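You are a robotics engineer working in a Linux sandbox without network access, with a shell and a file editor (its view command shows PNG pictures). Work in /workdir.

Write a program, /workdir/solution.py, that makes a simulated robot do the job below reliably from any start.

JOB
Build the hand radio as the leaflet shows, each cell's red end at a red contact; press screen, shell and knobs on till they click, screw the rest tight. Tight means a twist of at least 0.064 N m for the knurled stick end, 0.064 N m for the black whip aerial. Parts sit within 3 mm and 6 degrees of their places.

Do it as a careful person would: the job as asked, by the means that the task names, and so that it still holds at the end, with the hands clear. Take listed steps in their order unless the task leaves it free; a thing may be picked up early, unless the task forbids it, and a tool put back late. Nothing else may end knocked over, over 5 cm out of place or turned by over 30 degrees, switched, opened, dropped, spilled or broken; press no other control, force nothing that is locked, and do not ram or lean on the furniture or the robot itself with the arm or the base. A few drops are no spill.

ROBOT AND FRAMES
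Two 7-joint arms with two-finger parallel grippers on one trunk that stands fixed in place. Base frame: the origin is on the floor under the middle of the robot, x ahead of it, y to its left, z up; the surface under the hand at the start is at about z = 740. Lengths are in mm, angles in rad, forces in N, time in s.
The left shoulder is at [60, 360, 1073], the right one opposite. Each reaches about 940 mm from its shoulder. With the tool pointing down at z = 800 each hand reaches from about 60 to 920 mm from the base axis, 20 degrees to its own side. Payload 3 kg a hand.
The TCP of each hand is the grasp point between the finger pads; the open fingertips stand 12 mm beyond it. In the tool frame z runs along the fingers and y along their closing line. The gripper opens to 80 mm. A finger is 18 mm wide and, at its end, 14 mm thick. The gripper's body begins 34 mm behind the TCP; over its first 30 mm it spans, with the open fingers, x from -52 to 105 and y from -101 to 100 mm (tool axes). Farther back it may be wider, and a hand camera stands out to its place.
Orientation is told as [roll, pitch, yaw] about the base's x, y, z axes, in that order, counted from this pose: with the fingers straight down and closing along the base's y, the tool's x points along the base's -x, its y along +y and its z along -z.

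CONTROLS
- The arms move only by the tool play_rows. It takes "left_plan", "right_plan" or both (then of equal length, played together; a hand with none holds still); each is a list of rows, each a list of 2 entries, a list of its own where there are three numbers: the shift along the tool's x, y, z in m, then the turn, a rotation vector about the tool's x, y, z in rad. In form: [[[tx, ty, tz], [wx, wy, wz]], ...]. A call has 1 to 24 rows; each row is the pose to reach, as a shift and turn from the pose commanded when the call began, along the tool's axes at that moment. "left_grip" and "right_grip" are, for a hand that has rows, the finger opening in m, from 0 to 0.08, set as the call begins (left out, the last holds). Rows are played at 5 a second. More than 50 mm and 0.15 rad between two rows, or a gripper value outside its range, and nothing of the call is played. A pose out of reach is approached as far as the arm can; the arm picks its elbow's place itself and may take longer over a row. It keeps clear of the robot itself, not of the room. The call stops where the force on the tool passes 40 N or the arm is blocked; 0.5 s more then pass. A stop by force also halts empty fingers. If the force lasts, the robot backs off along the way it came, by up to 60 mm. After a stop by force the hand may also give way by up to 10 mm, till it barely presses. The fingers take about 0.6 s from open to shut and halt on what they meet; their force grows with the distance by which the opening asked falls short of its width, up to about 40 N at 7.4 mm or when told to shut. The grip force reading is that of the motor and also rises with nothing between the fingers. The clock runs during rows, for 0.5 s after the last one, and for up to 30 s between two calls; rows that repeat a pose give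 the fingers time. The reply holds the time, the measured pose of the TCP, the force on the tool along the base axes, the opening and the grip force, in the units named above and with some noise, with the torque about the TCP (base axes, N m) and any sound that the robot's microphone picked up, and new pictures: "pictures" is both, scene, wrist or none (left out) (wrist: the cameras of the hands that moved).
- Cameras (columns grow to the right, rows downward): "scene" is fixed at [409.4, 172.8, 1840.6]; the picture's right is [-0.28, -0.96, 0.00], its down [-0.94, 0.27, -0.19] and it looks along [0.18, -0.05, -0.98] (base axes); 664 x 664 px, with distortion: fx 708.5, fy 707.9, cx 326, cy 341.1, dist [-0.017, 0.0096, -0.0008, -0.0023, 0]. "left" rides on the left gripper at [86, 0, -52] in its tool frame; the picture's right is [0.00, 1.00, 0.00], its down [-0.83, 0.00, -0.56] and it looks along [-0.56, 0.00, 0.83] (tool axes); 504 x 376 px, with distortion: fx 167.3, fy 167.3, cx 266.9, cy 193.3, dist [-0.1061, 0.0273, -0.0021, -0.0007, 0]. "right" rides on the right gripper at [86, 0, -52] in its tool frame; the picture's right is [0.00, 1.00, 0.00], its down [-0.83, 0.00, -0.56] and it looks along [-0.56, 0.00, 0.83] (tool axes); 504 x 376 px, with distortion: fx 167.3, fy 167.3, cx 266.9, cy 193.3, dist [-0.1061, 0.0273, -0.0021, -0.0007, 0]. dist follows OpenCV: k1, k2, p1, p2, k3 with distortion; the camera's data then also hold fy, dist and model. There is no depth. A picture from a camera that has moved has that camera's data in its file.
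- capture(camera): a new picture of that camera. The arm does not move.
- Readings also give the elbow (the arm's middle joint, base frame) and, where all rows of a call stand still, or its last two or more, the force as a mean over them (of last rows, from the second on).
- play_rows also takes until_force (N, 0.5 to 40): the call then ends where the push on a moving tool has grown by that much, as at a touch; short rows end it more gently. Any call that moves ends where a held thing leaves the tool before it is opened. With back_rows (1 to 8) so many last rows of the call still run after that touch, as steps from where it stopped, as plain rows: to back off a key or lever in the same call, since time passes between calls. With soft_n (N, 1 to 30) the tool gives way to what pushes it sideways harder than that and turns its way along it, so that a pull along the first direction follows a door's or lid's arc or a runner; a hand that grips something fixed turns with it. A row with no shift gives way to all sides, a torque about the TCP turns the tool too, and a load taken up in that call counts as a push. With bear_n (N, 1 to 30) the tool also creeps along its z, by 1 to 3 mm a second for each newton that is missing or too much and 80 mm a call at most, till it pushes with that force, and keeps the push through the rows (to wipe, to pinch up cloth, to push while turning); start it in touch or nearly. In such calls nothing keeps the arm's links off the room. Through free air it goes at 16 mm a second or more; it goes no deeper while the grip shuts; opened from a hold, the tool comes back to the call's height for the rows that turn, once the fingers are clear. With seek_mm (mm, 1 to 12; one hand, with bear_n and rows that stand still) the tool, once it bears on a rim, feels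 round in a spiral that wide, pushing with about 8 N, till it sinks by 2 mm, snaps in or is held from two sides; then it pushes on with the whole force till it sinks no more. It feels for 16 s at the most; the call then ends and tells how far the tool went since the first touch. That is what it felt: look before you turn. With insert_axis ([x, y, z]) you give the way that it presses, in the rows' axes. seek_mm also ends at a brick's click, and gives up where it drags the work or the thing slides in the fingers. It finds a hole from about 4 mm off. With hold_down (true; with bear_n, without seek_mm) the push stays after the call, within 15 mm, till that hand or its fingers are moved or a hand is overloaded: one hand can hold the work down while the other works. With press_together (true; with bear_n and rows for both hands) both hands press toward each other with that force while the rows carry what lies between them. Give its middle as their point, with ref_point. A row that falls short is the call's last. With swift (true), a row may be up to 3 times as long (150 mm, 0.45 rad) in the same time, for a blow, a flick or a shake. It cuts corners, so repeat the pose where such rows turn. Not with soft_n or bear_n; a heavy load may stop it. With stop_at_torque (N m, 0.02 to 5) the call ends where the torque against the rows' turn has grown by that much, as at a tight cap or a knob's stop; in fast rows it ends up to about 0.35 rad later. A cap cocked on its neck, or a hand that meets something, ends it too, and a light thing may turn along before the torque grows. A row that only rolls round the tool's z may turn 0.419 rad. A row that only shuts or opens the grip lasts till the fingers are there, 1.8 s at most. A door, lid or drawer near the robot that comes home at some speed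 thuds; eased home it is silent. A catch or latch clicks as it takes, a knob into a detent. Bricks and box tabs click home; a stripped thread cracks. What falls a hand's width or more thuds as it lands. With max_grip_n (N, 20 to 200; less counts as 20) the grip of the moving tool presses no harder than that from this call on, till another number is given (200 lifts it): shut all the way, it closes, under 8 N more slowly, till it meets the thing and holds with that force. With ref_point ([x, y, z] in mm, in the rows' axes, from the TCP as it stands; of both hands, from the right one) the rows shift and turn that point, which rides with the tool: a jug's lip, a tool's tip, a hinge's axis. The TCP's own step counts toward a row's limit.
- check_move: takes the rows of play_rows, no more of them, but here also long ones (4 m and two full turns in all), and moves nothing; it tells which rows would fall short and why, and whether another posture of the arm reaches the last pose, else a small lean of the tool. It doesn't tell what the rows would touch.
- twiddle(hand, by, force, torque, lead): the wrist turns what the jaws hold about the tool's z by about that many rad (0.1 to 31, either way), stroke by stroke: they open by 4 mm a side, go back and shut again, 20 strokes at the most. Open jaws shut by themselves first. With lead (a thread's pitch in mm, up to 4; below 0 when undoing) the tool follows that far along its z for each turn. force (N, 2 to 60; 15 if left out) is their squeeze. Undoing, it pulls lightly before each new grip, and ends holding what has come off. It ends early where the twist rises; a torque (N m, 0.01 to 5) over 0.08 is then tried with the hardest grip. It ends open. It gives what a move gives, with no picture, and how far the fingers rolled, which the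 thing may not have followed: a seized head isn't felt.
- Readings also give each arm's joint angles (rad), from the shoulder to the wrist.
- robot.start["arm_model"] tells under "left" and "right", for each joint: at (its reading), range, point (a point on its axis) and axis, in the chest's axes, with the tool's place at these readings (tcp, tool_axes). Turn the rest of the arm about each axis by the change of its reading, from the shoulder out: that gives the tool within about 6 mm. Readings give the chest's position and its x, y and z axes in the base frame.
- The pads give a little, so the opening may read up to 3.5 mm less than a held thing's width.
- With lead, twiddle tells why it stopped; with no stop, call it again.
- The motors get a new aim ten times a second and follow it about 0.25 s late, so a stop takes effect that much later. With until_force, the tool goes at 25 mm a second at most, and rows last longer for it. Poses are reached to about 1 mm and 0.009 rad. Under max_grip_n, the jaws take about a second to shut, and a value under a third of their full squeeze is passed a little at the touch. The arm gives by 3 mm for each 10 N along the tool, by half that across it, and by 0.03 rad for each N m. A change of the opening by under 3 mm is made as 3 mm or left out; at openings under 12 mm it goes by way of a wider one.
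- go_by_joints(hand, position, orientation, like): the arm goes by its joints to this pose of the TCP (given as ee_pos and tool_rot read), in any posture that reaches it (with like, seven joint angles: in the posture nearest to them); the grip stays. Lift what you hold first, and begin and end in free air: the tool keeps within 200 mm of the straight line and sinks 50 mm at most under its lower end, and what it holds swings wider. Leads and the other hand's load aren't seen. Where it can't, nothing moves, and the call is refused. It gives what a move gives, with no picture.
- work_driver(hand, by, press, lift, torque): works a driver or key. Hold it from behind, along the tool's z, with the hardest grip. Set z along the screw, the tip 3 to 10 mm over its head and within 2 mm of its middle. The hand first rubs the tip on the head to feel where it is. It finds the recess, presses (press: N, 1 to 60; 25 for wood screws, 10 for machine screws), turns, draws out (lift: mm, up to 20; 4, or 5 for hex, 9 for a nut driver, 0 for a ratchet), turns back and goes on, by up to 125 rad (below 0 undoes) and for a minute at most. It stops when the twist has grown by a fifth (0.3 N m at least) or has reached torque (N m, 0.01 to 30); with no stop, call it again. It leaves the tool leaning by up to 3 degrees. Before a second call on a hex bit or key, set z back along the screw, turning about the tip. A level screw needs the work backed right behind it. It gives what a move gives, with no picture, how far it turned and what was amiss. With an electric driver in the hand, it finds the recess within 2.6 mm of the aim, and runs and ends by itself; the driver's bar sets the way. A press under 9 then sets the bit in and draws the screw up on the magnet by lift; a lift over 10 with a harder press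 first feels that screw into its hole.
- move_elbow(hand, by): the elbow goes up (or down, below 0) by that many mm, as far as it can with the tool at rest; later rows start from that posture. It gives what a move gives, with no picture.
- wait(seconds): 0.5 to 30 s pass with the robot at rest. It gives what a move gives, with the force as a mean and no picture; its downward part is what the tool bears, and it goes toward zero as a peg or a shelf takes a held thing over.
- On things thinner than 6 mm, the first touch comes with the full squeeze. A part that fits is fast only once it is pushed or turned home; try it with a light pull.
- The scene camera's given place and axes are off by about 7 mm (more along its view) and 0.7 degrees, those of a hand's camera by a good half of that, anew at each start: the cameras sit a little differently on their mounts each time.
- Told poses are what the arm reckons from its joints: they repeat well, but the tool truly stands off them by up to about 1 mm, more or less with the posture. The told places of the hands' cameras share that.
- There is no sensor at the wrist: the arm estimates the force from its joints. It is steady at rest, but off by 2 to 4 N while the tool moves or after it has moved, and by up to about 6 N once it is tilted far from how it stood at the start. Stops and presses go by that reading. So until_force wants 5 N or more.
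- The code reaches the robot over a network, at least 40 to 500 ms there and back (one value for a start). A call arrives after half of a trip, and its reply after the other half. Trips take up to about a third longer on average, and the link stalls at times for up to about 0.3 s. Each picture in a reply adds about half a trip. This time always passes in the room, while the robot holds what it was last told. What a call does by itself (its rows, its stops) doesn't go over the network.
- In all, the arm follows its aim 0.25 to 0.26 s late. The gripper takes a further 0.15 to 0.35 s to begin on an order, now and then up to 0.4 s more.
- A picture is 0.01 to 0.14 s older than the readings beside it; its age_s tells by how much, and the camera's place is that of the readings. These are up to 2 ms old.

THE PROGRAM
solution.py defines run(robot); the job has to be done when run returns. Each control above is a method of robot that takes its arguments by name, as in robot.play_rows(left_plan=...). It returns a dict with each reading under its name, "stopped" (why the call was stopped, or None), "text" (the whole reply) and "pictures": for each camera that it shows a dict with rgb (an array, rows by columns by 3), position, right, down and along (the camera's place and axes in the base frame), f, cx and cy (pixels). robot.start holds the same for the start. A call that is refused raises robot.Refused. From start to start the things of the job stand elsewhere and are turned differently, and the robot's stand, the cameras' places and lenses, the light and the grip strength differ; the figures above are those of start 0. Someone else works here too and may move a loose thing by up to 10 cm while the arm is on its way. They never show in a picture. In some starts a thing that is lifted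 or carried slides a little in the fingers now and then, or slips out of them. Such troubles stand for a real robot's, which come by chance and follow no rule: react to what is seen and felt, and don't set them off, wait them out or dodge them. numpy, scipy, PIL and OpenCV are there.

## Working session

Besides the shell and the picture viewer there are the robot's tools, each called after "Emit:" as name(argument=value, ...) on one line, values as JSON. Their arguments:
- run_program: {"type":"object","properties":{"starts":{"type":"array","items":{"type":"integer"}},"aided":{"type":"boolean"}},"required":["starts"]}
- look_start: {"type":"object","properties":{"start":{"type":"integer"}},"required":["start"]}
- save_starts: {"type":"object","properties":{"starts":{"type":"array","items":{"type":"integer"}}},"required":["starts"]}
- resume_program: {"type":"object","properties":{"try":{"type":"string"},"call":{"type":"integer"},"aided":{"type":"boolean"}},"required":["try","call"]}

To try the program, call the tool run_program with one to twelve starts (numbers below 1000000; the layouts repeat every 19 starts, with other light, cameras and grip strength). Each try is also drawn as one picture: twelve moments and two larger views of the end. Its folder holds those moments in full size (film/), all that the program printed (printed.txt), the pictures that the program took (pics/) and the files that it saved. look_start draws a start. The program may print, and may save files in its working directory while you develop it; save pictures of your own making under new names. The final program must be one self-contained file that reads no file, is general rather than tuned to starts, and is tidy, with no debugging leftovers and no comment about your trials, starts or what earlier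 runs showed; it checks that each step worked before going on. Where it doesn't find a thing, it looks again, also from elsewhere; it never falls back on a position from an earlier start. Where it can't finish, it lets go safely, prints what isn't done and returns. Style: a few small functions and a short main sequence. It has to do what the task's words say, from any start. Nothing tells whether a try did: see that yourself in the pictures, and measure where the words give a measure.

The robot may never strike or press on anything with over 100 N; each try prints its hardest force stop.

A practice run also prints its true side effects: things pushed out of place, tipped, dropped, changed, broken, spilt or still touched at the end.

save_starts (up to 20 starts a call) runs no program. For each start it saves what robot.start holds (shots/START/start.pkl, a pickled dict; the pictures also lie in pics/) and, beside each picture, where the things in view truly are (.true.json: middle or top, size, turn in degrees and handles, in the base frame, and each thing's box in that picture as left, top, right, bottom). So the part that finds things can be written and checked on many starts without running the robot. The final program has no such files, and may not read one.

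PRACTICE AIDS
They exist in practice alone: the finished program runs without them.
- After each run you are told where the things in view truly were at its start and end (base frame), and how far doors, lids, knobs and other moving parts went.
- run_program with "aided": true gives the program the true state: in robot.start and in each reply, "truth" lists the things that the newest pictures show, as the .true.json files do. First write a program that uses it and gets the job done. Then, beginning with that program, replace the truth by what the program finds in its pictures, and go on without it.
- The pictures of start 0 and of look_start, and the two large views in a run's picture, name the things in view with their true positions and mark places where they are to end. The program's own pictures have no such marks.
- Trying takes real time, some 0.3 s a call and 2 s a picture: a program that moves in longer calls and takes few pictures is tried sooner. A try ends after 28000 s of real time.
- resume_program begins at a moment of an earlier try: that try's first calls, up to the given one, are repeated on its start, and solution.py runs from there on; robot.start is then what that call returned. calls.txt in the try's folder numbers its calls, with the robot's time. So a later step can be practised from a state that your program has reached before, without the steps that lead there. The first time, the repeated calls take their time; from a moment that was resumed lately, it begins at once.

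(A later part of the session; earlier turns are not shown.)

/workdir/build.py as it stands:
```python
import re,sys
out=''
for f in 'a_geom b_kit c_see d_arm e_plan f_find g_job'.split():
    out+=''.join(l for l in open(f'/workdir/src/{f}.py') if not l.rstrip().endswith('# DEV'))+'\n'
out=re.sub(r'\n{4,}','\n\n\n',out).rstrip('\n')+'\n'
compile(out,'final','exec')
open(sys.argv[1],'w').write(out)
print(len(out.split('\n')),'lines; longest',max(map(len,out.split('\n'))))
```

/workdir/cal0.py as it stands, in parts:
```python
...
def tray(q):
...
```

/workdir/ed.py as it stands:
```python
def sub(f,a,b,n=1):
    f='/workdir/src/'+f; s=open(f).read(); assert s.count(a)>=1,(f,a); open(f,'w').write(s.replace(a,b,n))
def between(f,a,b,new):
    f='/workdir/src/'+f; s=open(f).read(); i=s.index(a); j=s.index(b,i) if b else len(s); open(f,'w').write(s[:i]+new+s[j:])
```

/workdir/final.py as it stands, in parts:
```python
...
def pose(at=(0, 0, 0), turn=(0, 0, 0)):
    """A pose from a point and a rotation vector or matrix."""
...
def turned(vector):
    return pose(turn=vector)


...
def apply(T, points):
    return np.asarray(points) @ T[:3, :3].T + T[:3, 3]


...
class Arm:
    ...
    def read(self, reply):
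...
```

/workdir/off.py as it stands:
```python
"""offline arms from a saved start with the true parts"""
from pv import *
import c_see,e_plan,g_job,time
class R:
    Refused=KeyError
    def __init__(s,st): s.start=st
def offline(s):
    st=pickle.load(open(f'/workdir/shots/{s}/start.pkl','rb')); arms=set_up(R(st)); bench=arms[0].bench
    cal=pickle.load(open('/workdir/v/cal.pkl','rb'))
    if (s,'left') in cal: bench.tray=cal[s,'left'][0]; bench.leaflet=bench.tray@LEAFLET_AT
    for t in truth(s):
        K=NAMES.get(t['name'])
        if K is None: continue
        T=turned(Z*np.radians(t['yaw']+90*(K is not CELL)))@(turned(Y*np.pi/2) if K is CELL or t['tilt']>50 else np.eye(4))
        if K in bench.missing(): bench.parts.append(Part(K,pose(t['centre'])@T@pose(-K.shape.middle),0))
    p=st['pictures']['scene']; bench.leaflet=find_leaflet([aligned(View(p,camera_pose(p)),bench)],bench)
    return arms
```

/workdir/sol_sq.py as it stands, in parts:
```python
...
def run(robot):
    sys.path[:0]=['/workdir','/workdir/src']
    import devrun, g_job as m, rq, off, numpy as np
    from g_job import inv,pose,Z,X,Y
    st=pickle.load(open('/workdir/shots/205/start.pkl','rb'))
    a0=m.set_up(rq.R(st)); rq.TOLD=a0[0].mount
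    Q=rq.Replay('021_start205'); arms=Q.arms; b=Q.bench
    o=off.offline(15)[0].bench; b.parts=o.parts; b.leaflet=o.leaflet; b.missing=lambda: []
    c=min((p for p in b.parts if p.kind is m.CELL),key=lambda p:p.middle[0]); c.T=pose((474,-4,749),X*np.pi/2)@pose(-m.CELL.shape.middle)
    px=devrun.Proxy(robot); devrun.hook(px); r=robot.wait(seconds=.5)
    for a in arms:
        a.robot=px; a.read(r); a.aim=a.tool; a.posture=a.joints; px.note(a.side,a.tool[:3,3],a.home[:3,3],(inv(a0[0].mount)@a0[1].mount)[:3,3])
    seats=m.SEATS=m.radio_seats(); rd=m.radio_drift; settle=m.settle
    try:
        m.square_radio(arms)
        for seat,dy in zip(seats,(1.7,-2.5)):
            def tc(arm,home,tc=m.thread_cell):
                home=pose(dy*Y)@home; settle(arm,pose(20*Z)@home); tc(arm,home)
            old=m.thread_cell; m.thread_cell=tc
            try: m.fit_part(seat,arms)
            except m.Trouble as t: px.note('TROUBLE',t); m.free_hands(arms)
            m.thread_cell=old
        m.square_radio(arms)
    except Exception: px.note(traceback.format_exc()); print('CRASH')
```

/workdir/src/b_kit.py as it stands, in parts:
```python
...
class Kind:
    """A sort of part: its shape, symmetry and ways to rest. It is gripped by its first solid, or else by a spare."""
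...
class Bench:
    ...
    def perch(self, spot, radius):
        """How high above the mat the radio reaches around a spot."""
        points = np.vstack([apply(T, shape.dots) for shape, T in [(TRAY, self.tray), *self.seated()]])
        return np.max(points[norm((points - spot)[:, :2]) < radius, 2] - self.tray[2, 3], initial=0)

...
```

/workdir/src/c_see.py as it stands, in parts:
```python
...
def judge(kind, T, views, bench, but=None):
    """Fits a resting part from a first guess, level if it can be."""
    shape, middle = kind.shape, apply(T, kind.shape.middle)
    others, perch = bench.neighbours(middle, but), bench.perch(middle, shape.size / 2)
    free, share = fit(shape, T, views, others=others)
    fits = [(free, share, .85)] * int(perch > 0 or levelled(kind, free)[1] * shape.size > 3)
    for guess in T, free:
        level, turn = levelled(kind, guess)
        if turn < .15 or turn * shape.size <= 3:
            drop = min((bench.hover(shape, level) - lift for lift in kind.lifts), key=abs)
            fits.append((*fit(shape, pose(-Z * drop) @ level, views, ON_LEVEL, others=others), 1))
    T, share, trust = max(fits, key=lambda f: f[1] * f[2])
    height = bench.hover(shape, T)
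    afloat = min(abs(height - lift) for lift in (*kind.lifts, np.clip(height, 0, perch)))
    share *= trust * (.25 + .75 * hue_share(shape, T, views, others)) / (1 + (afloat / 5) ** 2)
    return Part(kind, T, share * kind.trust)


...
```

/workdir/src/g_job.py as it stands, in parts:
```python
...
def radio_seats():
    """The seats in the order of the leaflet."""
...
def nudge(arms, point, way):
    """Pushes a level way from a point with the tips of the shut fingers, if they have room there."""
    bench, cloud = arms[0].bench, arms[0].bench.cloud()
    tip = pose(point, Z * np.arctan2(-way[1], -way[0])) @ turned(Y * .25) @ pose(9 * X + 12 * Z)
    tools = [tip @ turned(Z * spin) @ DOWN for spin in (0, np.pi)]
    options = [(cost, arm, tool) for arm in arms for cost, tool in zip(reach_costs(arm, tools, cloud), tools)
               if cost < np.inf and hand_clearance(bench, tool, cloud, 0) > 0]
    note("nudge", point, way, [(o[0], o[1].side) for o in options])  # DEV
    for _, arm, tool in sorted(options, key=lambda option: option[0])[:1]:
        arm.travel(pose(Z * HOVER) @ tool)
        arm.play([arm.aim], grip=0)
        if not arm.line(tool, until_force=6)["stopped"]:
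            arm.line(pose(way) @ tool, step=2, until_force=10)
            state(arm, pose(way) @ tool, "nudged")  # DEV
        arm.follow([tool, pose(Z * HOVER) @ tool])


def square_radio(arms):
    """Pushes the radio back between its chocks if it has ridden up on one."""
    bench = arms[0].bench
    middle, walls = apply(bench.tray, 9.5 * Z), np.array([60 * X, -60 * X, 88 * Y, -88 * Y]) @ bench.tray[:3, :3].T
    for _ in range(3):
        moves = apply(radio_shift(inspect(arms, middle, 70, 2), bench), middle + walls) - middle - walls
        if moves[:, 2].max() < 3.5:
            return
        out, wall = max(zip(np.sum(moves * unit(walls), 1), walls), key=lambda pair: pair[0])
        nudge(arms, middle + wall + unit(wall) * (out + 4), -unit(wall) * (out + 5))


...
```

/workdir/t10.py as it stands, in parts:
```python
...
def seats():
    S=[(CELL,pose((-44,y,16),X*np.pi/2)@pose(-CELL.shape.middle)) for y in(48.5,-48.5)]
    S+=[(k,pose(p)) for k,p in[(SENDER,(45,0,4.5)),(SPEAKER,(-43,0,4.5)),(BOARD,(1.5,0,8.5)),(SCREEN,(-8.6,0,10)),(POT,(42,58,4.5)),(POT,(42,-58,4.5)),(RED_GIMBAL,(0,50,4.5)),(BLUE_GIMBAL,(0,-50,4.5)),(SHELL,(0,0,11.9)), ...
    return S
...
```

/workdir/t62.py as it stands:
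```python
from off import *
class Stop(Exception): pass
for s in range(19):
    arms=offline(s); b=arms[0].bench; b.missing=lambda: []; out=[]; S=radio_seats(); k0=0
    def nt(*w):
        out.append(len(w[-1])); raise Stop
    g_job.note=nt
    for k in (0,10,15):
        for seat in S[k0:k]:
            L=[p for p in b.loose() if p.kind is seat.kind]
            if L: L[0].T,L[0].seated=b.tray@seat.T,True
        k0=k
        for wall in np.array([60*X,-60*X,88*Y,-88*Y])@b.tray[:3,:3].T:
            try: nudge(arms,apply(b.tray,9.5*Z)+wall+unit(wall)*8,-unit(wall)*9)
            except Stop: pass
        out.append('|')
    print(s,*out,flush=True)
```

```bash
cd /workdir; cut -c1-220 runs/023_start205/trace.txt
```

```text
#0 left [ 369.6  460.2 1149. ] [ 370.  460. 1149.] [ 0.17  0.73 -0.71]
#0 right [ 369.94 -459.98 1148.  ] [ 370. -460. 1149.] [ 0.17  0.73 -0.71]
  1 t456 play_ l 19x[-379.13 -361.37  332.74]  -> [748.5  98.2 816.6] F[-1.4  0.5  0.3] w22.4  []
  2 t457 play_ l 1x[0. 0. 0.] {'pictures': 'wrist'} -> [748.4  98.3 816.5] F[-1.4  0.4  0.2] w22.4  []
  3 t461 play_ l 19x[ 54.17  -6.6  -16.36]  -> [694.4  92.  833. ] F[-1.6  0.6 -1.3] w22.4  []
#3 posture left [-0.63  0.26  0.84  0.02 -0.85 -0.08  0.46]
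  4 t462 play_ l 1x[0. 0. 0.] {'pictures': 'wrist'} -> [694.4  91.8 833. ] F[-1.5  0.6 -1.5] w22.4  []
#4 radio [ 4.21 -0.64  3.36] [  1.71 -51.91  11.07] 0.585
#4 nudge [768.38  99.3  757.06] [-8.63  0.01  0.  ] []
  5 t464 play_ l 3x[-0.01  0.05  0.  ]  -> [694.4  91.8 833. ] F[-1.4  0.7 -1.3] w22.4  []
#5 posture left [-0.63  0.27  0.83  0.02 -0.85 -0.07  0.45]
  6 t465 play_ l 1x[0. 0. 0.] {'pictures': 'wrist'} -> [694.4  91.8 833. ] F[-1.5  0.7 -1.3] w22.4  []
  7 t469 play_ l 15x[ 11.76 -27.15  -1.61]  -> [676.3 115.4 827.8] F[-1.3 -0.2  1. ] w22.4  []
#7 posture left [-0.61  0.25  0.89 -0.04 -0.75  0.19  0.37]
  8 t469 play_ l 1x[0. 0. 0.] {'pictures': 'wrist'} -> [676.4 115.3 827.9] F[-1.2 -0.2  0.7] w22.4  []
#8 radio [4.55 1.08 2.97] [ -3.85 -48.6   10.4 ] 0.56
#8 nudge [768.76  99.3  757.06] [-9.01  0.01  0.  ] []
  9 t472 play_ l 3x[-0.    0.05  0.  ]  -> [676.4 115.3 827.9] F[-1.3 -0.3  0.7] w22.4  []
#9 posture left [-0.61  0.25  0.89 -0.04 -0.75  0.19  0.37]
  10 t472 play_ l 1x[0. 0. 0.] {'pictures': 'wrist'} -> [676.4 115.3 827.9] F[-1.1 -0.3  0.8] w22.4  []
  11 t476 play_ l 15x[ 24.52  10.86 -12.58]  -> [695.2  92.4 832.8] F[-1.4 -0.4 -2.1] w22.4  []
#11 posture left [-0.63  0.27  0.84  0.02 -0.86 -0.07  0.46]
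  12 t477 play_ l 1x[0. 0. 0.] {'pictures': 'wrist'} -> [694.7  92.1 832.7] F[-1.5 -0.4 -1.8] w22.4  []
#12 radio [4.55 1.1  2.98] [ -3.7  -48.19  10.14] 0.548
  13 t480 play_ l 9x[-176.75 -146.57  139.75]  -> [456.9 -30.5 806. ] F[-1.2 -0.7 -0.9] w22.4  []
#13 posture left [-0.97  0.38  0.88  0.06 -1.3  -0.22  0.88]
  14 t481 play_ l 1x[0. 0. 0.] {'pictures': 'wrist'} -> [457.  -30.6 806. ] F[-0.7 -0.6 -1.1] w22.4  []
  15 t483 play_ l 7x[-21.95  16.26  39.17]  -> [451.8 -72.6 784. ] F[-1.5  0.6 -1.8] w22.4  []
#15 posture left [-0.79  0.27  0.79 -0.01 -0.98  0.03  0.64]
  16 t484 play_ l 1x[0. 0. 0.] {'pictures': 'wrist'} -> [451.8 -72.6 784.1] F[-1.8  0.3 -1.8] w22.4  []
#16 locate cell 0.00706 [488.17   3.99 747.58] 22.4 1.57
#16 TROUBLE the cell is not where it was
  17 t485 go_by l   -> [451.8 -72.6 784.1] F[-1.8  0.5 -1.8] w22.4  []
  18 t488 play_ l 2x[-13.21   0.   -43.02] {'until_force': 15} -> [451.9 -72.5 829.3] F[-1.9  0.2  0.1] w22.4  []
  19 t488 go_by r   -> [ 369.9 -459.5 1149.2] F[-0.8 -1.8  1.9] w79.9  []
  20 t492 play_ l 16x[ 384.29 -377.38  -94.17]  -> [600.1 453.  806.6] F[ 0.  -0.6 -0.4] w22.4  []
#20 posture left [-0.74  0.2   0.77 -0.02 -0.63  0.08  0.42]
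  21 t493 play_ l 1x[0. 0. 0.] {'pictures': 'wrist'} -> [600.1 453.4 806.6] F[ 0.  -0.6 -0.6] w22.4  []
  22 t496 play_ l 11x[-21.23  22.18  19.38]  -> [589.1 421.3 794. ] F[ 0.1  0.  -0.8] w22.4  []
#22 posture left [-0.71  0.15  0.65  0.02 -0.74 -0.07  0.51]
  23 t497 play_ l 1x[0. 0. 0.] {'pictures': 'wrist'} -> [589.  421.3 794. ] F[ 0.1 -0.2 -0.7] w22.4  []
#23 locate cell 0.386 [638.59 474.32 756.53] 2.22 1.57
#23 plan cell left 0.821 [-7.61  4.81 26.2 ] 1.41e-06 1.41e-06 1.57
  24 t503 play_ l 24x[ 36.74  47.41 -42.53]  -> [636.1 468.8 823.9] F[-1.1  0.9  0.6] w22.4  []
  25 t503 play_ l 1x[ 0.06  0.1  13.29]  -> [636.5 468.8 811.4] F[-1.   0.1  0.5] w22.4  []
  26 t505 play_ l 1x[0. 0. 0.] {'pictures': 'wrist', 'left_grip': 0.0401} -> [636.4 468.7 810.6] F[-0.7  0.3  0.5] w40.5  []
#26 pick cell left stroke 22 drift [ 1.6  -0.46 -0.01] 0.482
  27 t507 play_ l 2x[-0.17 -1.65 45.01] {'until_force': 8} -> [637.6 468.5 765.7] F[0.  0.4 0.1] w40.5  []
#27 at grip [-0.12  0.4  -0.18] [-2.    2.    3.96]
  28 t508 play_ l 1x[0. 0. 0.] {'pictures': 'wrist', 'max_grip_n': 45, 'left_grip': 0.0} -> [637.6 468.6 765.6] F[-0.1  0.5  0.2] w16.7  []
#28 gripped 16.7 of 18.1 -0.18 0.38
  29 t509 play_ l 2x[  0.  -0. -45.]  -> [637.3 468.2 810.8] F[ 0.5 -0.3 -0.6] w16.7  []
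  30 t516 play_ l 24x[ 368.37 -170.18  -47.07]  -> [658.3  62.4 857.4] F[-1.   1.  -1.8] w16.7  []
  31 t516 play_ l 2x[-6.02 -2.11 39.29]  -> [656.8  57.  818.4] F[-1.2 -0.3 -1. ] w16.7  []
#31 posture left [-0.48  0.1   0.55 -0.03 -0.55  0.09  0.33]
  32 t517 play_ l 1x[0. 0. 0.] {'pictures': 'wrist'} -> [656.7  56.8 818.4] F[-1.2 -0.3 -1.2] w16.7  []
#32 hold 0 sag 0.2 share 0.329 of 0.38
#32 aim [-0.2  -1.11  0.02]
#32 Traceback (most recent call last):
  File "solution.py", line 21, in run
    try: m.fit_part(seat,arms)
         ~~~~~~~~~~^^^^^^^^^^^
  File "/workdir/src/g_job.py", line 279, in fit_part
    checkpoint((arms, SEATS), "hover" + seat.kind.name)  # DEV
    ~~~~~~~~~~^^^^^^^^^^^^^^^^^^^^^^^^^^^^^^^^^^^^^^^^^
  File "/workdir/devrun.py", line 50, in <lambda>
    m.note=px.note; m.checkpoint=lambda state,tag: save(px,state,tag); m.PX=px
                                                   ~~~~^^^^^^^^^^^^^^
  File "/workdir/devrun.py", line 38, in save
    P(open(f'ck_{px.n}_{tag.replace(" ","")}.pkl','wb')).dump(dict(state=state,n=px.n,clock=px.last['clock'])); px.note('CHECKPOINT',tag,'wall',time.time()-px.t0,'cpu',time.process_time())
    ~~~~~~~~~~~~~~~~~~~~~~~~~~~~~~~~~~~~~~~~~~~~~~~~~~~~~~~~~^^^^^^^^^^^^^^^^^^^^^^^^^^^^^^^^^^^^^^^^^^^^^^^^^
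AttributeError: Can't get local object 'run.<locals>.<lambda>'
```

```bash
cd /workdir; python - <<'EOF'
from ed import *
sub('g_job.py','''    tip = pose(point, Z * np.arctan2(-way[1], -way[0])) @ turned(Y * .25) @ pose(9 * X + 12 * Z)
    tools = [tip @ turned(Z * spin) @ DOWN for spin in (0, np.pi)]
''','''    tip = pose(point, Z * np.arctan2(-way[1], -way[0]))
    tools = [tip @ turned(Y * tilt) @ pose(half * X + 12 * Z, Z * spin) @ DOWN
             for tilt in (0, .15) for half, spin in zip((9, 14, 9, 14), SPINS[::3])]
''')
sub('g_job.py','apply(bench.tray, 9.5 * Z)','apply(bench.tray, 9 * Z)')
EOF
sed -i 's/9.5\*Z/9*Z/' t62.py; OMP_NUM_THREADS=1 python t62.py
python - <<'EOF'
s=open('/workdir/sol_sq.py').read()
s=s.replace("c.T=pose((474,-4,749),X*np.pi/2)@pose(-m.CELL.shape.middle)","c.T=b.tray@pose((5,0,0))@m.radio_seats()[0].T")
s=s.replace("    seats=m.SEATS","    m.checkpoint=lambda *a: 0\n    seats=m.SEATS")
s=s.replace("for seat,dy in zip(seats,(1.7,-2.5)):","c.T=b.tray@seats[0].T; c.seated=True\n        for seat,dy in zip(seats[1:2]*3,(1.7,-2.5,0)):\n            if seat.part: seat.part.seated=False; seat.part=None; m.Kind.apart0=getattr(m.Kind,'apart0',m.Kind.apart)")
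open('/workdir/sol_sq.py','w').write(s)
EOF
cp sol_sq.py solution.py
```

```text
0 4 16 8 12 | 4 16 8 12 | 2 8 4 4 |
1 6 16 16 4 | 6 16 16 4 | 4 8 8 0 |
2 12 16 0 8 | 12 16 16 8 | 8 8 8 0 |
3 6 16 16 8 | 6 16 16 8 | 4 8 8 4 |
4 4 16 8 8 | 4 16 8 8 | 2 8 4 0 |
5 10 16 16 6 | 10 16 16 6 | 6 8 8 0 |
6 4 16 16 4 | 4 16 16 4 | 2 8 8 0 |
7 10 16 0 8 | 10 16 11 8 | 6 8 5 0 |
8 4 16 16 12 | 12 16 16 12 | 8 8 8 4 |
9 4 12 16 4 | 4 16 16 4 | 2 8 8 0 |
10 16 16 16 8 | 16 16 16 8 | 8 8 8 0 |
11 12 16 16 13 | 12 16 16 13 | 6 8 8 7 |
12 6 16 16 8 | 6 16 16 8 | 4 8 8 4 |
13 4 16 8 8 | 4 16 8 8 | 2 8 4 0 |
14 16 16 16 8 | 16 16 16 8 | 8 8 8 0 |
15 8 16 8 8 | 8 16 8 8 | 4 8 4 0 |
16 0 16 12 10 | 0 16 12 10 | 0 8 6 4 |
17 5 16 16 4 | 5 16 16 4 | 3 8 8 0 |
18 4 16 8 12 | 4 16 8 12 | 2 8 4 4 |
```

Emit:
resume_program(try="021_start205", call=182, aided=true)

```text
start 205: the program ran to its end; ended at 674 s after 101 calls; force stops 0; side effects: none; picture: runs/024_start205/film.png
truly, at the start (base frame, mm): round cell middle [534.0, 410.0, 754.0], turned -17.0 degrees; red stick gimbal middle [794.0, 462.0, 773.0], turned -81.0 degrees; trim pot middle [536.0, 105.0, 761.0], turned 128.0 degrees; round cell middle [640.0, 475.0, 758.0], turned 68.0 degrees; blue stick gimbal middle [715.0, 340.0, 773.0], turned -90.0 degrees; trim pot middle [506.0, 250.0, 761.0], turned 153.0 degrees; small speaker middle [814.0, 283.0, 758.0], turned 87.0 degrees; main circuit board middle [681.0, 265.0, 761.0], turned -90.0 degrees; sender module middle [736.0, 468.0, 769.0], turned -137.0 degrees; radio screen middle [904.0, 393.0, 752.0], turned 54.0 degrees; upper radio shell middle [705.0, -145.0, 769.0], turned -90.0 degrees; orange trim knob middle [545.0, -239.0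, 747.0], turned -94.0 degrees; orange trim knob middle [591.0, -308.0, 750.0], turned -3.0 degrees; knurled stick end middle [581.0, 43.0, 755.0], turned 28.0 degrees; knurled stick end middle [582.0, -74.0, 755.0], turned 127.0 degrees; black whip aerial middle [805.0, -60.0, 790.0], turned -90.0 degrees
truly, at the end (base frame, mm): round cell middle [656.0, 148.0, 766.0], turned -90.0 degrees; red stick gimbal middle [794.0, 462.0, 773.0], turned -81.0 degrees; trim pot middle [536.0, 105.0, 761.0], turned 128.0 degrees; round cell middle [657.0, 51.0, 766.0], turned -90.0 degrees; blue stick gimbal middle [715.0, 340.0, 773.0], turned -90.0 degrees; trim pot middle [506.0, 250.0, 761.0], turned 153.0 degrees; small speaker middle [814.0, 283.0, 758.0], turned 87.0 degrees; main circuit board middle [681.0, 265.0, 761.0], turned -90.0 degrees; sender module middle [736.0, 468.0, 769.0], turned -137.0 degrees; radio screen middle [904.0, 393.0, 752.0], turned 54.0 degrees; upper radio shell middle [705.0, -145.0, 769.0], turned -90.0 degrees; orange trim knob middle [545.0, -239.0, 747.0], turned -94.0 degrees; orange trim knob middle [591.0, -308.0, 750.0], turned -3.0 degrees; knurled stick end middle [483.0, 6.0, 749.0], turned 144.0 degrees; knurled stick end middle [582.0, -73.0, 755.0], turned 125.0 degrees; black whip aerial middle [805.0, -60.0, 790.0], turned -90.0 degrees
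```

```bash
cd /workdir; cut -c1-200 runs/024_start205/trace.txt | grep -v "posture\|1x\[0. 0. 0.\] {'pictures': 'wrist'}"
```

```text
#0 left [ 369.6  460.2 1149. ] [ 370.  460. 1149.] [ 0.17  0.73 -0.71]
#0 right [ 369.94 -459.98 1148.  ] [ 370. -460. 1149.] [ 0.17  0.73 -0.71]
  1 t444 play_ l 19x[-379.13 -361.37  333.24]  -> [748.5  99.  815.9] F[-1.2  0.1 -0.1] w22.4  []
  3 t448 play_ l 11x[-38.22 -22.46 -19.6 ]  -> [787.3  76.  835.5] F[-1.8  1.2  0.2] w22.4  []
#4 radio [ 5.93 -0.44  2.81] [  1.07 -46.59  10.43] 0.684
#4 nudge [770.2   99.3  756.56] [-10.45   0.01   0.  ] [(np.float64(1.5747862741929187e-06), 'left'), (np.float64(0.7754808095690064), 'left'), (np.float64(1.5654972529084541e-06), 'left'), (np.float6
  5 t456 play_ l 24x[-17.05  13.99 -15.24]  -> [780.9  93.9 854.5] F[-1.5 -0.4  0.5] w22.4  []
  6 t458 play_ l 12x[ 1.8  -4.01 42.79]  -> [779.3  99.8 811.8] F[-0.6  0.   1.1] w22.4  []
  7 t460 play_ l 1x[0. 0. 0.] {'left_grip': 0.0} -> [779.4  99.9 812.1] F[-0.4  0.   0.9] w0.0  []
  8 t462 play_ l 2x[ 0.  0. 45.] {'until_force': 6} -> [779.4  99.9 767.2] F[-1.5 -0.5  1. ] w0.0  []
  9 t464 play_ l 6x[-10.45   0.    -0.  ] {'until_force': 10} -> [769.1  99.5 768.1] F[ 1.1 -0.4  2.9] w0.0  []
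#9 nudged [ 0.35  0.2  -0.46] [ 1.1 -0.4  2.9] w 0 None []
  10 t465 play_ l 2x[ 10.45  -0.   -45.  ]  -> [779.  100.3 813. ] F[-0.1  0.3  0.4] w0.0  []
  11 t467 play_ l 6x[-126.76   -1.18   -3.31]  -> [652.  101.  815.4] F[-0.8 -0.3 -0.9] w0.0  []
  13 t472 play_ l 19x[ 52.09  10.17 -16.36]  -> [704.   90.6 831.8] F[-1.3 -0.4 -1.8] w0.0  []
#14 radio [-1.25  0.67  1.  ] [ 7.07 -3.06 -7.26] 0.521
  15 t477 play_ l 13x[ 293.77  133.93 -159.87]  -> [654.2 447.1 815.5] F[-1.6 -0.1  0.2] w0.0  []
  17 t480 play_ l 7x[-21.98  16.12  39.19]  -> [688.2 420.9 793.3] F[-0.5 -0.3 -0.4] w0.0  []
#18 locate cell 0.351 [639.39 473.37 756.79] 2.13 1.57
#18 plan cell left 0.821 [-8.84  1.71 26.2 ] 1.41e-06 1.42e-06 1.57
  19 t488 play_ l 24x[  14.93  -48.31 -102.17]  -> [640.2 465.6 887. ] F[-1.4 -0.5  0.5] w0.0  []
  20 t489 play_ l 4x[-1.42  4.37 76.41]  -> [636.5 468.2 810.8] F[-1.1 -0.1  0.3] w0.0  []
  21 t490 play_ l 1x[0. 0. 0.] {'pictures': 'wrist', 'left_grip': 0.04} -> [636.8 467.7 810.6] F[-1.  -0.1  0. ] w40.0  []
#21 pick cell left stroke 22 drift [ 0.62  0.15 -0.02] 0.506
  22 t493 play_ l 2x[-0.38 -0.52 45.02] {'until_force': 8} -> [637.7 468.1 765.7] F[-0.7 -1.  -0.2] w40.0  []
#22 at grip [-0.15  0.11  0.08] [2.   1.   2.27]
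  23 t494 play_ l 1x[0. 0. 0.] {'pictures': 'wrist', 'max_grip_n': 45, 'left_grip': 0.0} -> [637.6 468.  765.7] F[-0.7 -1.1  0.1] w16.7  []
#23 gripped 16.7 of 18 -0.403 0.427
  24 t495 play_ l 2x[  0.  -0. -45.]  -> [637.1 468.2 810.7] F[-0.2  0.9 -1.1] w16.7  []
  25 t501 play_ l 24x[ 367.7  -171.25  -46.8 ]  -> [658.9  63.5 856.7] F[-1.  -0.5  0.4] w16.7  []
  26 t502 play_ l 2x[-5.91 -2.07 39.58]  -> [656.8  57.2 816.6] F[-1.2  0.1  0.8] w16.7  []
#27 hold 0 sag 0.0915 share 0.392 of 0.427
#27 aim [-0.91 -0.69  0.02]
  28 t504 play_ l 2x[-0.69 -0.91 24.98]  -> [655.6  56.  792.6] F[-0.7 -0.5  0.8] w16.7  []
  29 t505 play_ l 1x[ 0.16  0.21 -0.42]  -> [655.6  56.5 792.5] F[-0.7 -0.4  0.7] w16.7  []
  30 t505 play_ l 1x[ 1.54 -0.21  0.42]  -> [655.9  58.  792.2] F[-0.5 -0.4  0.5] w16.7  []
  31 t506 play_ l 1x[-0.14 -0.09 -0.82]  -> [655.8  58.2 793.2] F[-0.5 -0.3  0.1] w16.7  []
  32 t511 play_ l 24x[ 0.05 -0.05 23.82] {'until_force': 6} -> [655.7  58.2 774.3] F[-1.3  0.1  1.4] w16.7 stopped in row 23 (left hand): the force on the tool changed by as much as was asked; the com
#32 down [-0.11  0.34  1.28] [-1.3  0.1  1.4] w 16.7 the force on the tool changed by as much as w []
  33 t513 play_ l 6x[0. 0. 0.] {'bear_n': 15} -> [655.8  58.  773.5] F[-6.4  3.2 13.5] w16.7  []
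#33 push [-0.01  1.84  0.48] [-6.4  3.2 13.5] w 16.7 None []
  34 t515 play_ l 1x[0. 0. 0.] {'left_grip': 0.0227} -> [655.7  57.9 774.3] F[-1.6 -0.3  1.3] w22.7  []
  35 t516 go_by l   -> [655.7  57.9 774.3] F[-1.4 -0.3  0.9] w22.7  []
  36 t517 play_ l 2x[  0.09   0.31 -45.  ]  -> [655.1  58.4 819.3] F[-1.  -0.4 -0.5] w22.7  []
#37 seated cell [-0.7  -0.03 -0.3 ] 1.35 0.504
  38 t520 play_ l 6x[-64.45  -0.37  22.34]  -> [655.4  -6.9 796.8] F[-0.9 -0.2  1.1] w22.7  []
  40 t524 play_ l 13x[-11.65 -21.13  -3.27]  -> [634.2 -18.4 799.7] F[-1.3 -1.   0.5] w22.7  []
#41 locate cell 0.372 [654.81  50.96 756.64] 7.74 1.57
  42 t556 play_ l 5x[-78.15 -81.25  10.74]  -> [526.5  12.8 813.4] F[-0.5  1.3 -1. ] w22.7  []
  44 t560 play_ l 11x[-1.8  22.53 23.47]  -> [530.2 -11.5 791.2] F[-1.5  0.2  0. ] w22.7  []
#45 locate stick end 0.332 [578.02  43.99 753.3 ] 3.64 1.57
  46 t565 play_ l 15x[ 13.85 -10.74   4.6 ]  -> [519.1   0.2 782.6] F[-1.1  0.1  0.5] w22.7  []
#47 bore stick end 1.57 [0.75] [0.04]
#47 plan stick end right 3.59 [ 4.23 -9.49 12.29] 0.436 0.874 0.26
  48 t573 play_ l 24x[-208.59 -438.94 -308.46]  -> [ 407.4  438.5 1139.5] F[0.5 0.  0.1] w22.7  []
  49 t575 play_ l 3x[42.28 10.13 -9.9 ]  -> [ 370.2  459.5 1149.1] F[ 0.1 -0.5  0. ] w22.7  []
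  50 t577 go_by l   -> [ 370.3  460.6 1148.7] F[-1.2 -0.2  0.8] w22.7  []
  51 t582 play_ r 20x[-212.12  501.83  337.05]  -> [580.7  42.2 811. ] F[-1.7 -0.2  2.1] w79.9  []
  52 t583 play_ r 1x[0. 0. 0.] {'pictures': 'wrist', 'right_grip': 0.0335} -> [580.7  42.3 811. ] F[-2.2 -0.3  2.5] w33.2  []
#52 pick stick end right stroke 22 drift [ 1.89 -0.72 -0.02] 0.49
  53 t586 play_ r 2x[20.41 -1.33 40.15] {'until_force': 8} -> [582.   40.7 765.7] F[-2.4  0.9  2.6] w33.2  []
#53 at grip [ 0.08  0.19 -0.66] [ 2.9  -3.67  1.92]
  54 t587 play_ r 1x[0. 0. 0.] {'pictures': 'wrist', 'max_grip_n': 45, 'right_grip': 0.0} -> [582.   40.7 765.7] F[-2.  -0.5  2.5] w10.8  []
#54 gripped 10.8 of 11.5 -0.282 0.344
  55 t588 play_ r 2x[-19.02   0.   -40.78]  -> [582.8  41.1 810.7] F[-1.   0.4  0.7] w10.8  []
  56 t592 play_ r 16x[-15.27 108.41  16.62]  -> [476.7   9.5 802.4] F[-1.9 -3.3  0. ] w10.8  []
#57 hold 0 sag 0.654 share 0.46 of 0.344
  58 t594 play_ r 2x[-30.69  -0.    25.66]  -> [476.9   9.1 762.1] F[-1.9 -3.4  1.4] w10.8  []
  59 t595 play_ r 4x[-4.6  -0.    3.85] {'until_force': 5} -> [477.3   9.4 756.8] F[-0.7 -4.4  2.5] w10.8  []
#59 set [0.85 0.62 0.27] [-0.7 -4.4  2.5] w 10.8 None []
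  60 t596 play_ r 1x[0. 0. 0.] {'right_grip': 0.0208} -> [477.1   9.1 755.6] F[-0.9 -3.9  0.2] w20.8  []
  61 t597 go_by r   -> [477.1   9.1 755.8] F[-0.9 -4.   0.5] w20.8  []
  62 t598 play_ r 2x[ 34.63  -0.09 -28.74]  -> [476.8   8.8 800.2] F[-1.3 -2.6  1.5] w20.8  []
  63 t601 play_ r 12x[  42.85 -125.63   62.69]  -> [605.5  79.3 794.2] F[-1.2 -1.7  1.2] w20.8  []
  65 t605 play_ r 11x[-12.36  20.38  -2.99]  -> [584.   68.1 796.2] F[-1.  -1.2  2. ] w20.8  []
#66 locate cell 0.306 [654.86  51.08 763.59] 7.72 1.55
#66 plan cell right 0.975 [-9.95 -0.01 25.98] 1.41e-06 0.0225 1.57
  67 t613 play_ r 20x[ 46.36  44.36 -38.54]  -> [655.3  57.4 819.7] F[ 0.1 -1.4  0.8] w20.8  []
  68 t614 play_ r 1x[0. 0. 0.] {'pictures': 'wrist', 'right_grip': 0.0401} -> [655.3  57.3 819.7] F[-0.1 -1.6  0.9] w40.0  []
#68 pick cell right stroke 22 drift [ 1.44  0.63 -0.01] 0.541
  69 t616 play_ r 2x[-0.64 -1.44 45.01] {'until_force': 8} -> [656.   57.8 774.9] F[-0.6 -1.1  0.9] w40.0  []
#69 at grip [ 0.43  0.4  -0.03] [2.   2.   0.94]
  70 t618 play_ r 1x[0. 0. 0.] {'pictures': 'wrist', 'max_grip_n': 45, 'right_grip': 0.0} -> [656.   57.8 775. ] F[-0.7 -1.1  1. ] w16.5  []
#70 gripped 16.5 of 18.1 0.373 0.421
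  71 t619 play_ r 1x[  2.93   0.38 -19.88]  -> [655.5  54.5 794.7] F[-1.  -0.5  0.7] w16.5  []
  72 t619 play_ r 1x[-0.8  -0.49 -0.05]  -> [656.6  55.5 794.3] F[-1.4 -0.3 -0.6] w16.5  []
  73 t625 play_ r 24x[-0.05  0.09 23.05] {'until_force': 6} -> [656.1  56.5 775.1] F[-0.5  0.5  1.3] w16.5 stopped in row 24 (right hand): the force on the tool changed by as much as was asked; the co
#73 down [0.1  1.2  0.35] [-0.5  0.5  1.3] w 16.5 the force on the tool changed by as much as w []
  74 t626 play_ r 6x[0. 0. 0.] {'bear_n': 15} -> [656.3  56.6 775. ] F[-7.2 -1.6 14.1] w16.5  []
#74 push [ 0.3  -1.2   0.25] [-7.2 -1.6 14.1] w 16.5 None []
  75 t628 play_ r 1x[0. 0. 0.] {'right_grip': 0.0225} -> [656.3  56.5 775. ] F[-0.4 -0.7  1.2] w22.4  []
  76 t629 go_by r   -> [656.3  56.5 775.1] F[-0.5 -0.4  1.2] w22.4  []
  77 t630 play_ r 2x[  0.18  -0.09 -45.  ]  -> [656.4  56.2 819.6] F[-1.2 -0.2  0.4] w22.4  []
#78 seated cell [ 0.81 -0.22 -0.42] 1.17 0.584
  79 t632 play_ r 5x[-38.72  -0.34   3.42]  -> [656.3  95.7 816.6] F[-1.6 -1.   2. ] w22.4  []
  81 t636 play_ r 8x[-21.68 -17.1   19.52]  -> [673.8 122.3 803.6] F[-2.6 -1.3  0.5] w22.4  []
#82 locate cell 0.449 [656.57  51.22 763.68] 0.696 1.56
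#82 plan cell right 0.968 [ 1.2   9.94 26.26] 1.41e-06 0.0062 1.57
  83 t639 play_ r 8x[ 40.23  46.65 -28.85]  -> [656.1  57.6 819.6] F[-1.9 -1.6  0.5] w22.4  []
  84 t640 play_ r 1x[0. 0. 0.] {'pictures': 'wrist', 'right_grip': 0.024} -> [656.2  57.8 819.7] F[-1.8 -1.5  0.5] w22.4  []
#84 pick cell right stroke 6 drift [ 0.23 -1.03  0.  ] 0.568
  85 t642 play_ r 2x[ 1.03 -0.23 45.  ] {'until_force': 8} -> [657.   57.1 774.8] F[ 0.3 -2.5  0.3] w22.4  []
#85 at grip [-0.39 -0.13  0.05] [-1.  -1.   0.4]
  86 t644 play_ r 1x[0. 0. 0.] {'pictures': 'wrist', 'max_grip_n': 45, 'right_grip': 0.0} -> [656.9  57.  774.6] F[ 0.4 -1.5  0.6] w16.5  []
#86 gripped 16.5 of 18 0.0111 0.379
  87 t645 play_ r 1x[ -0.29  -0.03 -20.32]  -> [656.3  56.7 795.2] F[ 1.1 -1.1  0.6] w16.5  []
  88 t645 play_ r 1x[-0.3  -0.6   0.03]  -> [657.3  57.5 795.2] F[-1.8 -1.5  0.9] w16.5  []
  89 t650 play_ r 23x[ 0.02 -0.02 22.97] {'until_force': 6} -> [657.3  57.6 774.8] F[-2.5 -0.6  4.2] w16.5  []
#89 down [ 0.4   0.6  -0.37] [-2.5 -0.6  4.2] w 16.5 None []
  90 t652 play_ r 6x[0. 0. 0.] {'bear_n': 15} -> [657.3  57.8 774.7] F[-5.8 -2.1 14.7] w16.5  []
#90 push [ 0.4   0.8  -0.47] [-5.8 -2.1 14.7] w 16.5 None []
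  91 t655 play_ r 1x[0. 0. 0.] {'right_grip': 0.0225} -> [657.2  57.7 774.8] F[0.8 0.5 0.9] w22.7  []
  92 t656 go_by r   -> [657.3  57.7 774.8] F[0.7 0.5 1.1] w22.7  []
  93 t657 play_ r 2x[ -0.13  -0.09 -45.  ]  -> [656.9  57.2 820.4] F[-0.4 -0.7  1.1] w22.7  []
#94 seated cell [ 0.96  0.26 -0.33] 1.25 0.602
  95 t662 play_ r 21x[ 515.6   287.61 -332.52]  -> [ 370.1 -459.7 1149.5] F[-1.  -0.2  0.9] w22.7  []
  96 t664 go_by r   -> [ 370.  -459.6 1150.2] F[-1.6 -0.1  2.2] w22.7  []
  97 t668 play_ l 19x[-379.07 -361.84  332.14]  -> [749.7  98.5 817.5] F[-1.4  0.4  0.1] w22.7  []
  99 t674 play_ l 19x[ 54.18  -6.59 -16.36]  -> [695.1  91.3 834.1] F[-1.2  0.9 -0.8] w22.7  []
#100 radio [ 0.58 -0.25  0.42] [-0.93  6.64  5.04] 0.549
```

```bash
cd /workdir; python - <<'EOF'
from ed import *
sub('c_see.py','''    """Fits a resting part from a first guess, level if it can be."""''','''    """Fits a resting part from a first guess; beside the radio, level on the ground if it can be."""''')
sub('c_see.py','    for guess in T, free:\n','    for guess in () if bench.perch(middle, 4) else (T, free):\n')
EOF
sed -i 's/(1.7,-2.5,0)/(3.2,-2.7,2.2)/' sol_sq.py; cp sol_sq.py solution.py
```

```text
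(no output)
```

Emit:
resume_program(try="021_start205", call=182, aided=true)

```text
start 205: the program ran to its end; ended at 606 s after 88 calls; force stops 0; side effects: none; picture: runs/025_start205/film.png
truly, at the start (base frame, mm): round cell middle [534.0, 410.0, 754.0], turned -17.0 degrees; red stick gimbal middle [794.0, 462.0, 773.0], turned -81.0 degrees; trim pot middle [536.0, 105.0, 761.0], turned 128.0 degrees; round cell middle [640.0, 475.0, 758.0], turned 68.0 degrees; blue stick gimbal middle [715.0, 340.0, 773.0], turned -90.0 degrees; trim pot middle [506.0, 250.0, 761.0], turned 153.0 degrees; small speaker middle [814.0, 283.0, 758.0], turned 87.0 degrees; main circuit board middle [681.0, 265.0, 761.0], turned -90.0 degrees; sender module middle [736.0, 468.0, 769.0], turned -137.0 degrees; radio screen middle [904.0, 393.0, 752.0], turned 54.0 degrees; upper radio shell middle [705.0, -145.0, 769.0], turned -90.0 degrees; orange trim knob middle [545.0, -239.0, 747.0], turned -94.0 degrees; orange trim knob middle [591.0, -308.0, 750.0], turned -3.0 degrees; knurled stick end middle [581.0, 43.0, 755.0], turned 28.0 degrees; knurled stick end middle [582.0, -74.0, 755.0], turned 127.0 degrees; black whip aerial middle [805.0, -60.0, 790.0], turned -90.0 degrees
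truly, at the end (base frame, mm): round cell middle [657.0, 149.0, 766.0], turned -90.0 degrees; red stick gimbal middle [794.0, 462.0, 773.0], turned -81.0 degrees; trim pot middle [536.0, 105.0, 761.0], turned 128.0 degrees; round cell middle [657.0, 52.0, 766.0], turned -90.0 degrees; blue stick gimbal middle [715.0, 340.0, 773.0], turned -90.0 degrees; trim pot middle [506.0, 250.0, 761.0], turned 153.0 degrees; small speaker middle [814.0, 283.0, 758.0], turned 87.0 degrees; main circuit board middle [681.0, 265.0, 761.0], turned -90.0 degrees; sender module middle [736.0, 468.0, 769.0], turned -137.0 degrees; radio screen middle [904.0, 393.0, 752.0], turned 54.0 degrees; upper radio shell middle [705.0, -145.0, 769.0], turned -90.0 degrees; orange trim knob middle [545.0, -239.0, 747.0], turned -94.0 degrees; orange trim knob middle [591.0, -308.0, 750.0], turned -3.0 degrees; knurled stick end middle [580.0, 44.0, 755.0], turned 28.0 degrees; knurled stick end middle [582.0, -73.0, 755.0], turned 125.0 degrees; black whip aerial middle [805.0, -60.0, 790.0], turned -90.0 degrees
```

```bash
cd /workdir; grep "^#" runs/025_start205/trace.txt | cut -c1-170 | grep -v "posture"
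```

```text
#0 left [ 369.6  460.2 1149. ] [ 370.  460. 1149.] [ 0.17  0.73 -0.71]
#0 right [ 369.94 -459.98 1148.  ] [ 370. -460. 1149.] [ 0.17  0.73 -0.71]
#4 radio [ 4.14 -0.57  3.38] [  3.11 -52.66   8.28] 0.582
#4 nudge [768.33  99.3  756.56] [-8.58  0.01  0.  ] [(np.float64(1.5529200382380055e-06), 'left'), (np.float64(0.7779369111940089), 'left'), (np.float64(1.543473907040778
#8 nudged [ 0.15  0.8  -0.46] [ 2.7 -1.   2. ] w 0 None []
#13 radio [-1.33  0.66  0.83] [  2.19 -15.58  -7.1 ] 0.485
#17 locate cell 0.299 [639.18 473.33 756.68] 2.31 1.57
#17 plan cell left 0.821 [-8.93  1.16 26.2 ] 1.41e-06 1.41e-06 1.57
#19 pick cell left stroke 22 drift [ 1.08  0.52 -0.01] 0.498
#20 at grip [-0.43  0.7   0.06] [ 2.   -0.   -2.79]
#21 gripped 16.7 of 18 -0.676 0.402
#25 hold 0 sag 0.0776 share 0.382 of 0.402
#25 aim [-1.02 -0.98  0.05]
#30 down [-0.2  -0.77  1.16] [-1.3  1.   1.8] w 16.7 the force on the tool changed by as much as w []
#31 push [-0.2   2.33  0.36] [-7.1  3.6 14.1] w 16.7 None []
#35 seated cell [-0.53 -0.08 -0.56] 1.27 0.476
#37 route 110 -1.28 12
#39 locate cell 0.347 [654.84  50.81 764.39] 2.48 1.55
#39 plan cell right 0.77 [ 5.52  8.3  26.02] 1.41e-06 0.0177 1.57
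#43 pick cell right stroke 22 drift [ 1.21  0.89 -0.01] 0.568
#44 at grip [ 0.03  0.2  -0.65] [-2.   -2.   -2.93]
#45 gripped 16.5 of 18.1 0.694 0.444
#48 down [ 0.5 -0.3 13.7] [-0.2 -2.4  1.6] w 16.5 the force on the tool changed by as much as w []
#52 down [-0.4  1.9  1. ] [-1.  -0.1  3. ] w 16.5 the force on the tool changed by as much as w []
#53 push [ 0.2 -0.5  0.7] [-4.3 -1.2 14.9] w 16.5 None []
#57 seated cell [ 0.51  0.56 -0.89] 1.64 0.545
#61 locate cell 0.445 [656.66  51.67 763.59] 0.985 1.57
#61 plan cell right 0.975 [-1.79  9.85 26.23] 1.41e-06 0.00342 1.57
#63 pick cell right stroke 6 drift [ 0.12 -0.74  0.01] 0.602
#64 at grip [-0.14 -0.04 -0.42] [-0.    2.    2.49]
#65 gripped 16.5 of 17.9 0.326 0.401
#68 down [ 1.1   0.9  12.23] [-2.1  0.3  1.1] w 16.5 the force on the tool changed by as much as w []
#72 down [ 0.2   1.2  12.13] [-0.8  0.   1.4] w 16.5 the force on the tool changed by as much as w []
#76 down [ 0.2  -0.9  -0.57] [-2.4 -2.2  2.4] w 16.5 the force on the tool changed by as much as w []
#77 push [ 0.3   1.5  -0.67] [-7.8 -6.1 13.6] w 16.5 None []
#81 seated cell [0.79 0.48 0.21] 0.987 0.534
#87 radio [ 0.82 -0.22  0.34] [ 1.28  1.02 -0.92] 0.563
```

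```bash
cd /workdir && python build.py final.py && cp final.py solution.py && wc -l solution.py && grep -nE "note\(|DEV|checkpoint|state\(" solution.py; python -c "import ast;ast.parse(open('solution.py').read())"; python -m pyflakes solution.py 2>&1 | head
```

```text
1914 lines; longest 120
1913 solution.py
python3.13: No module named pyflakes
```

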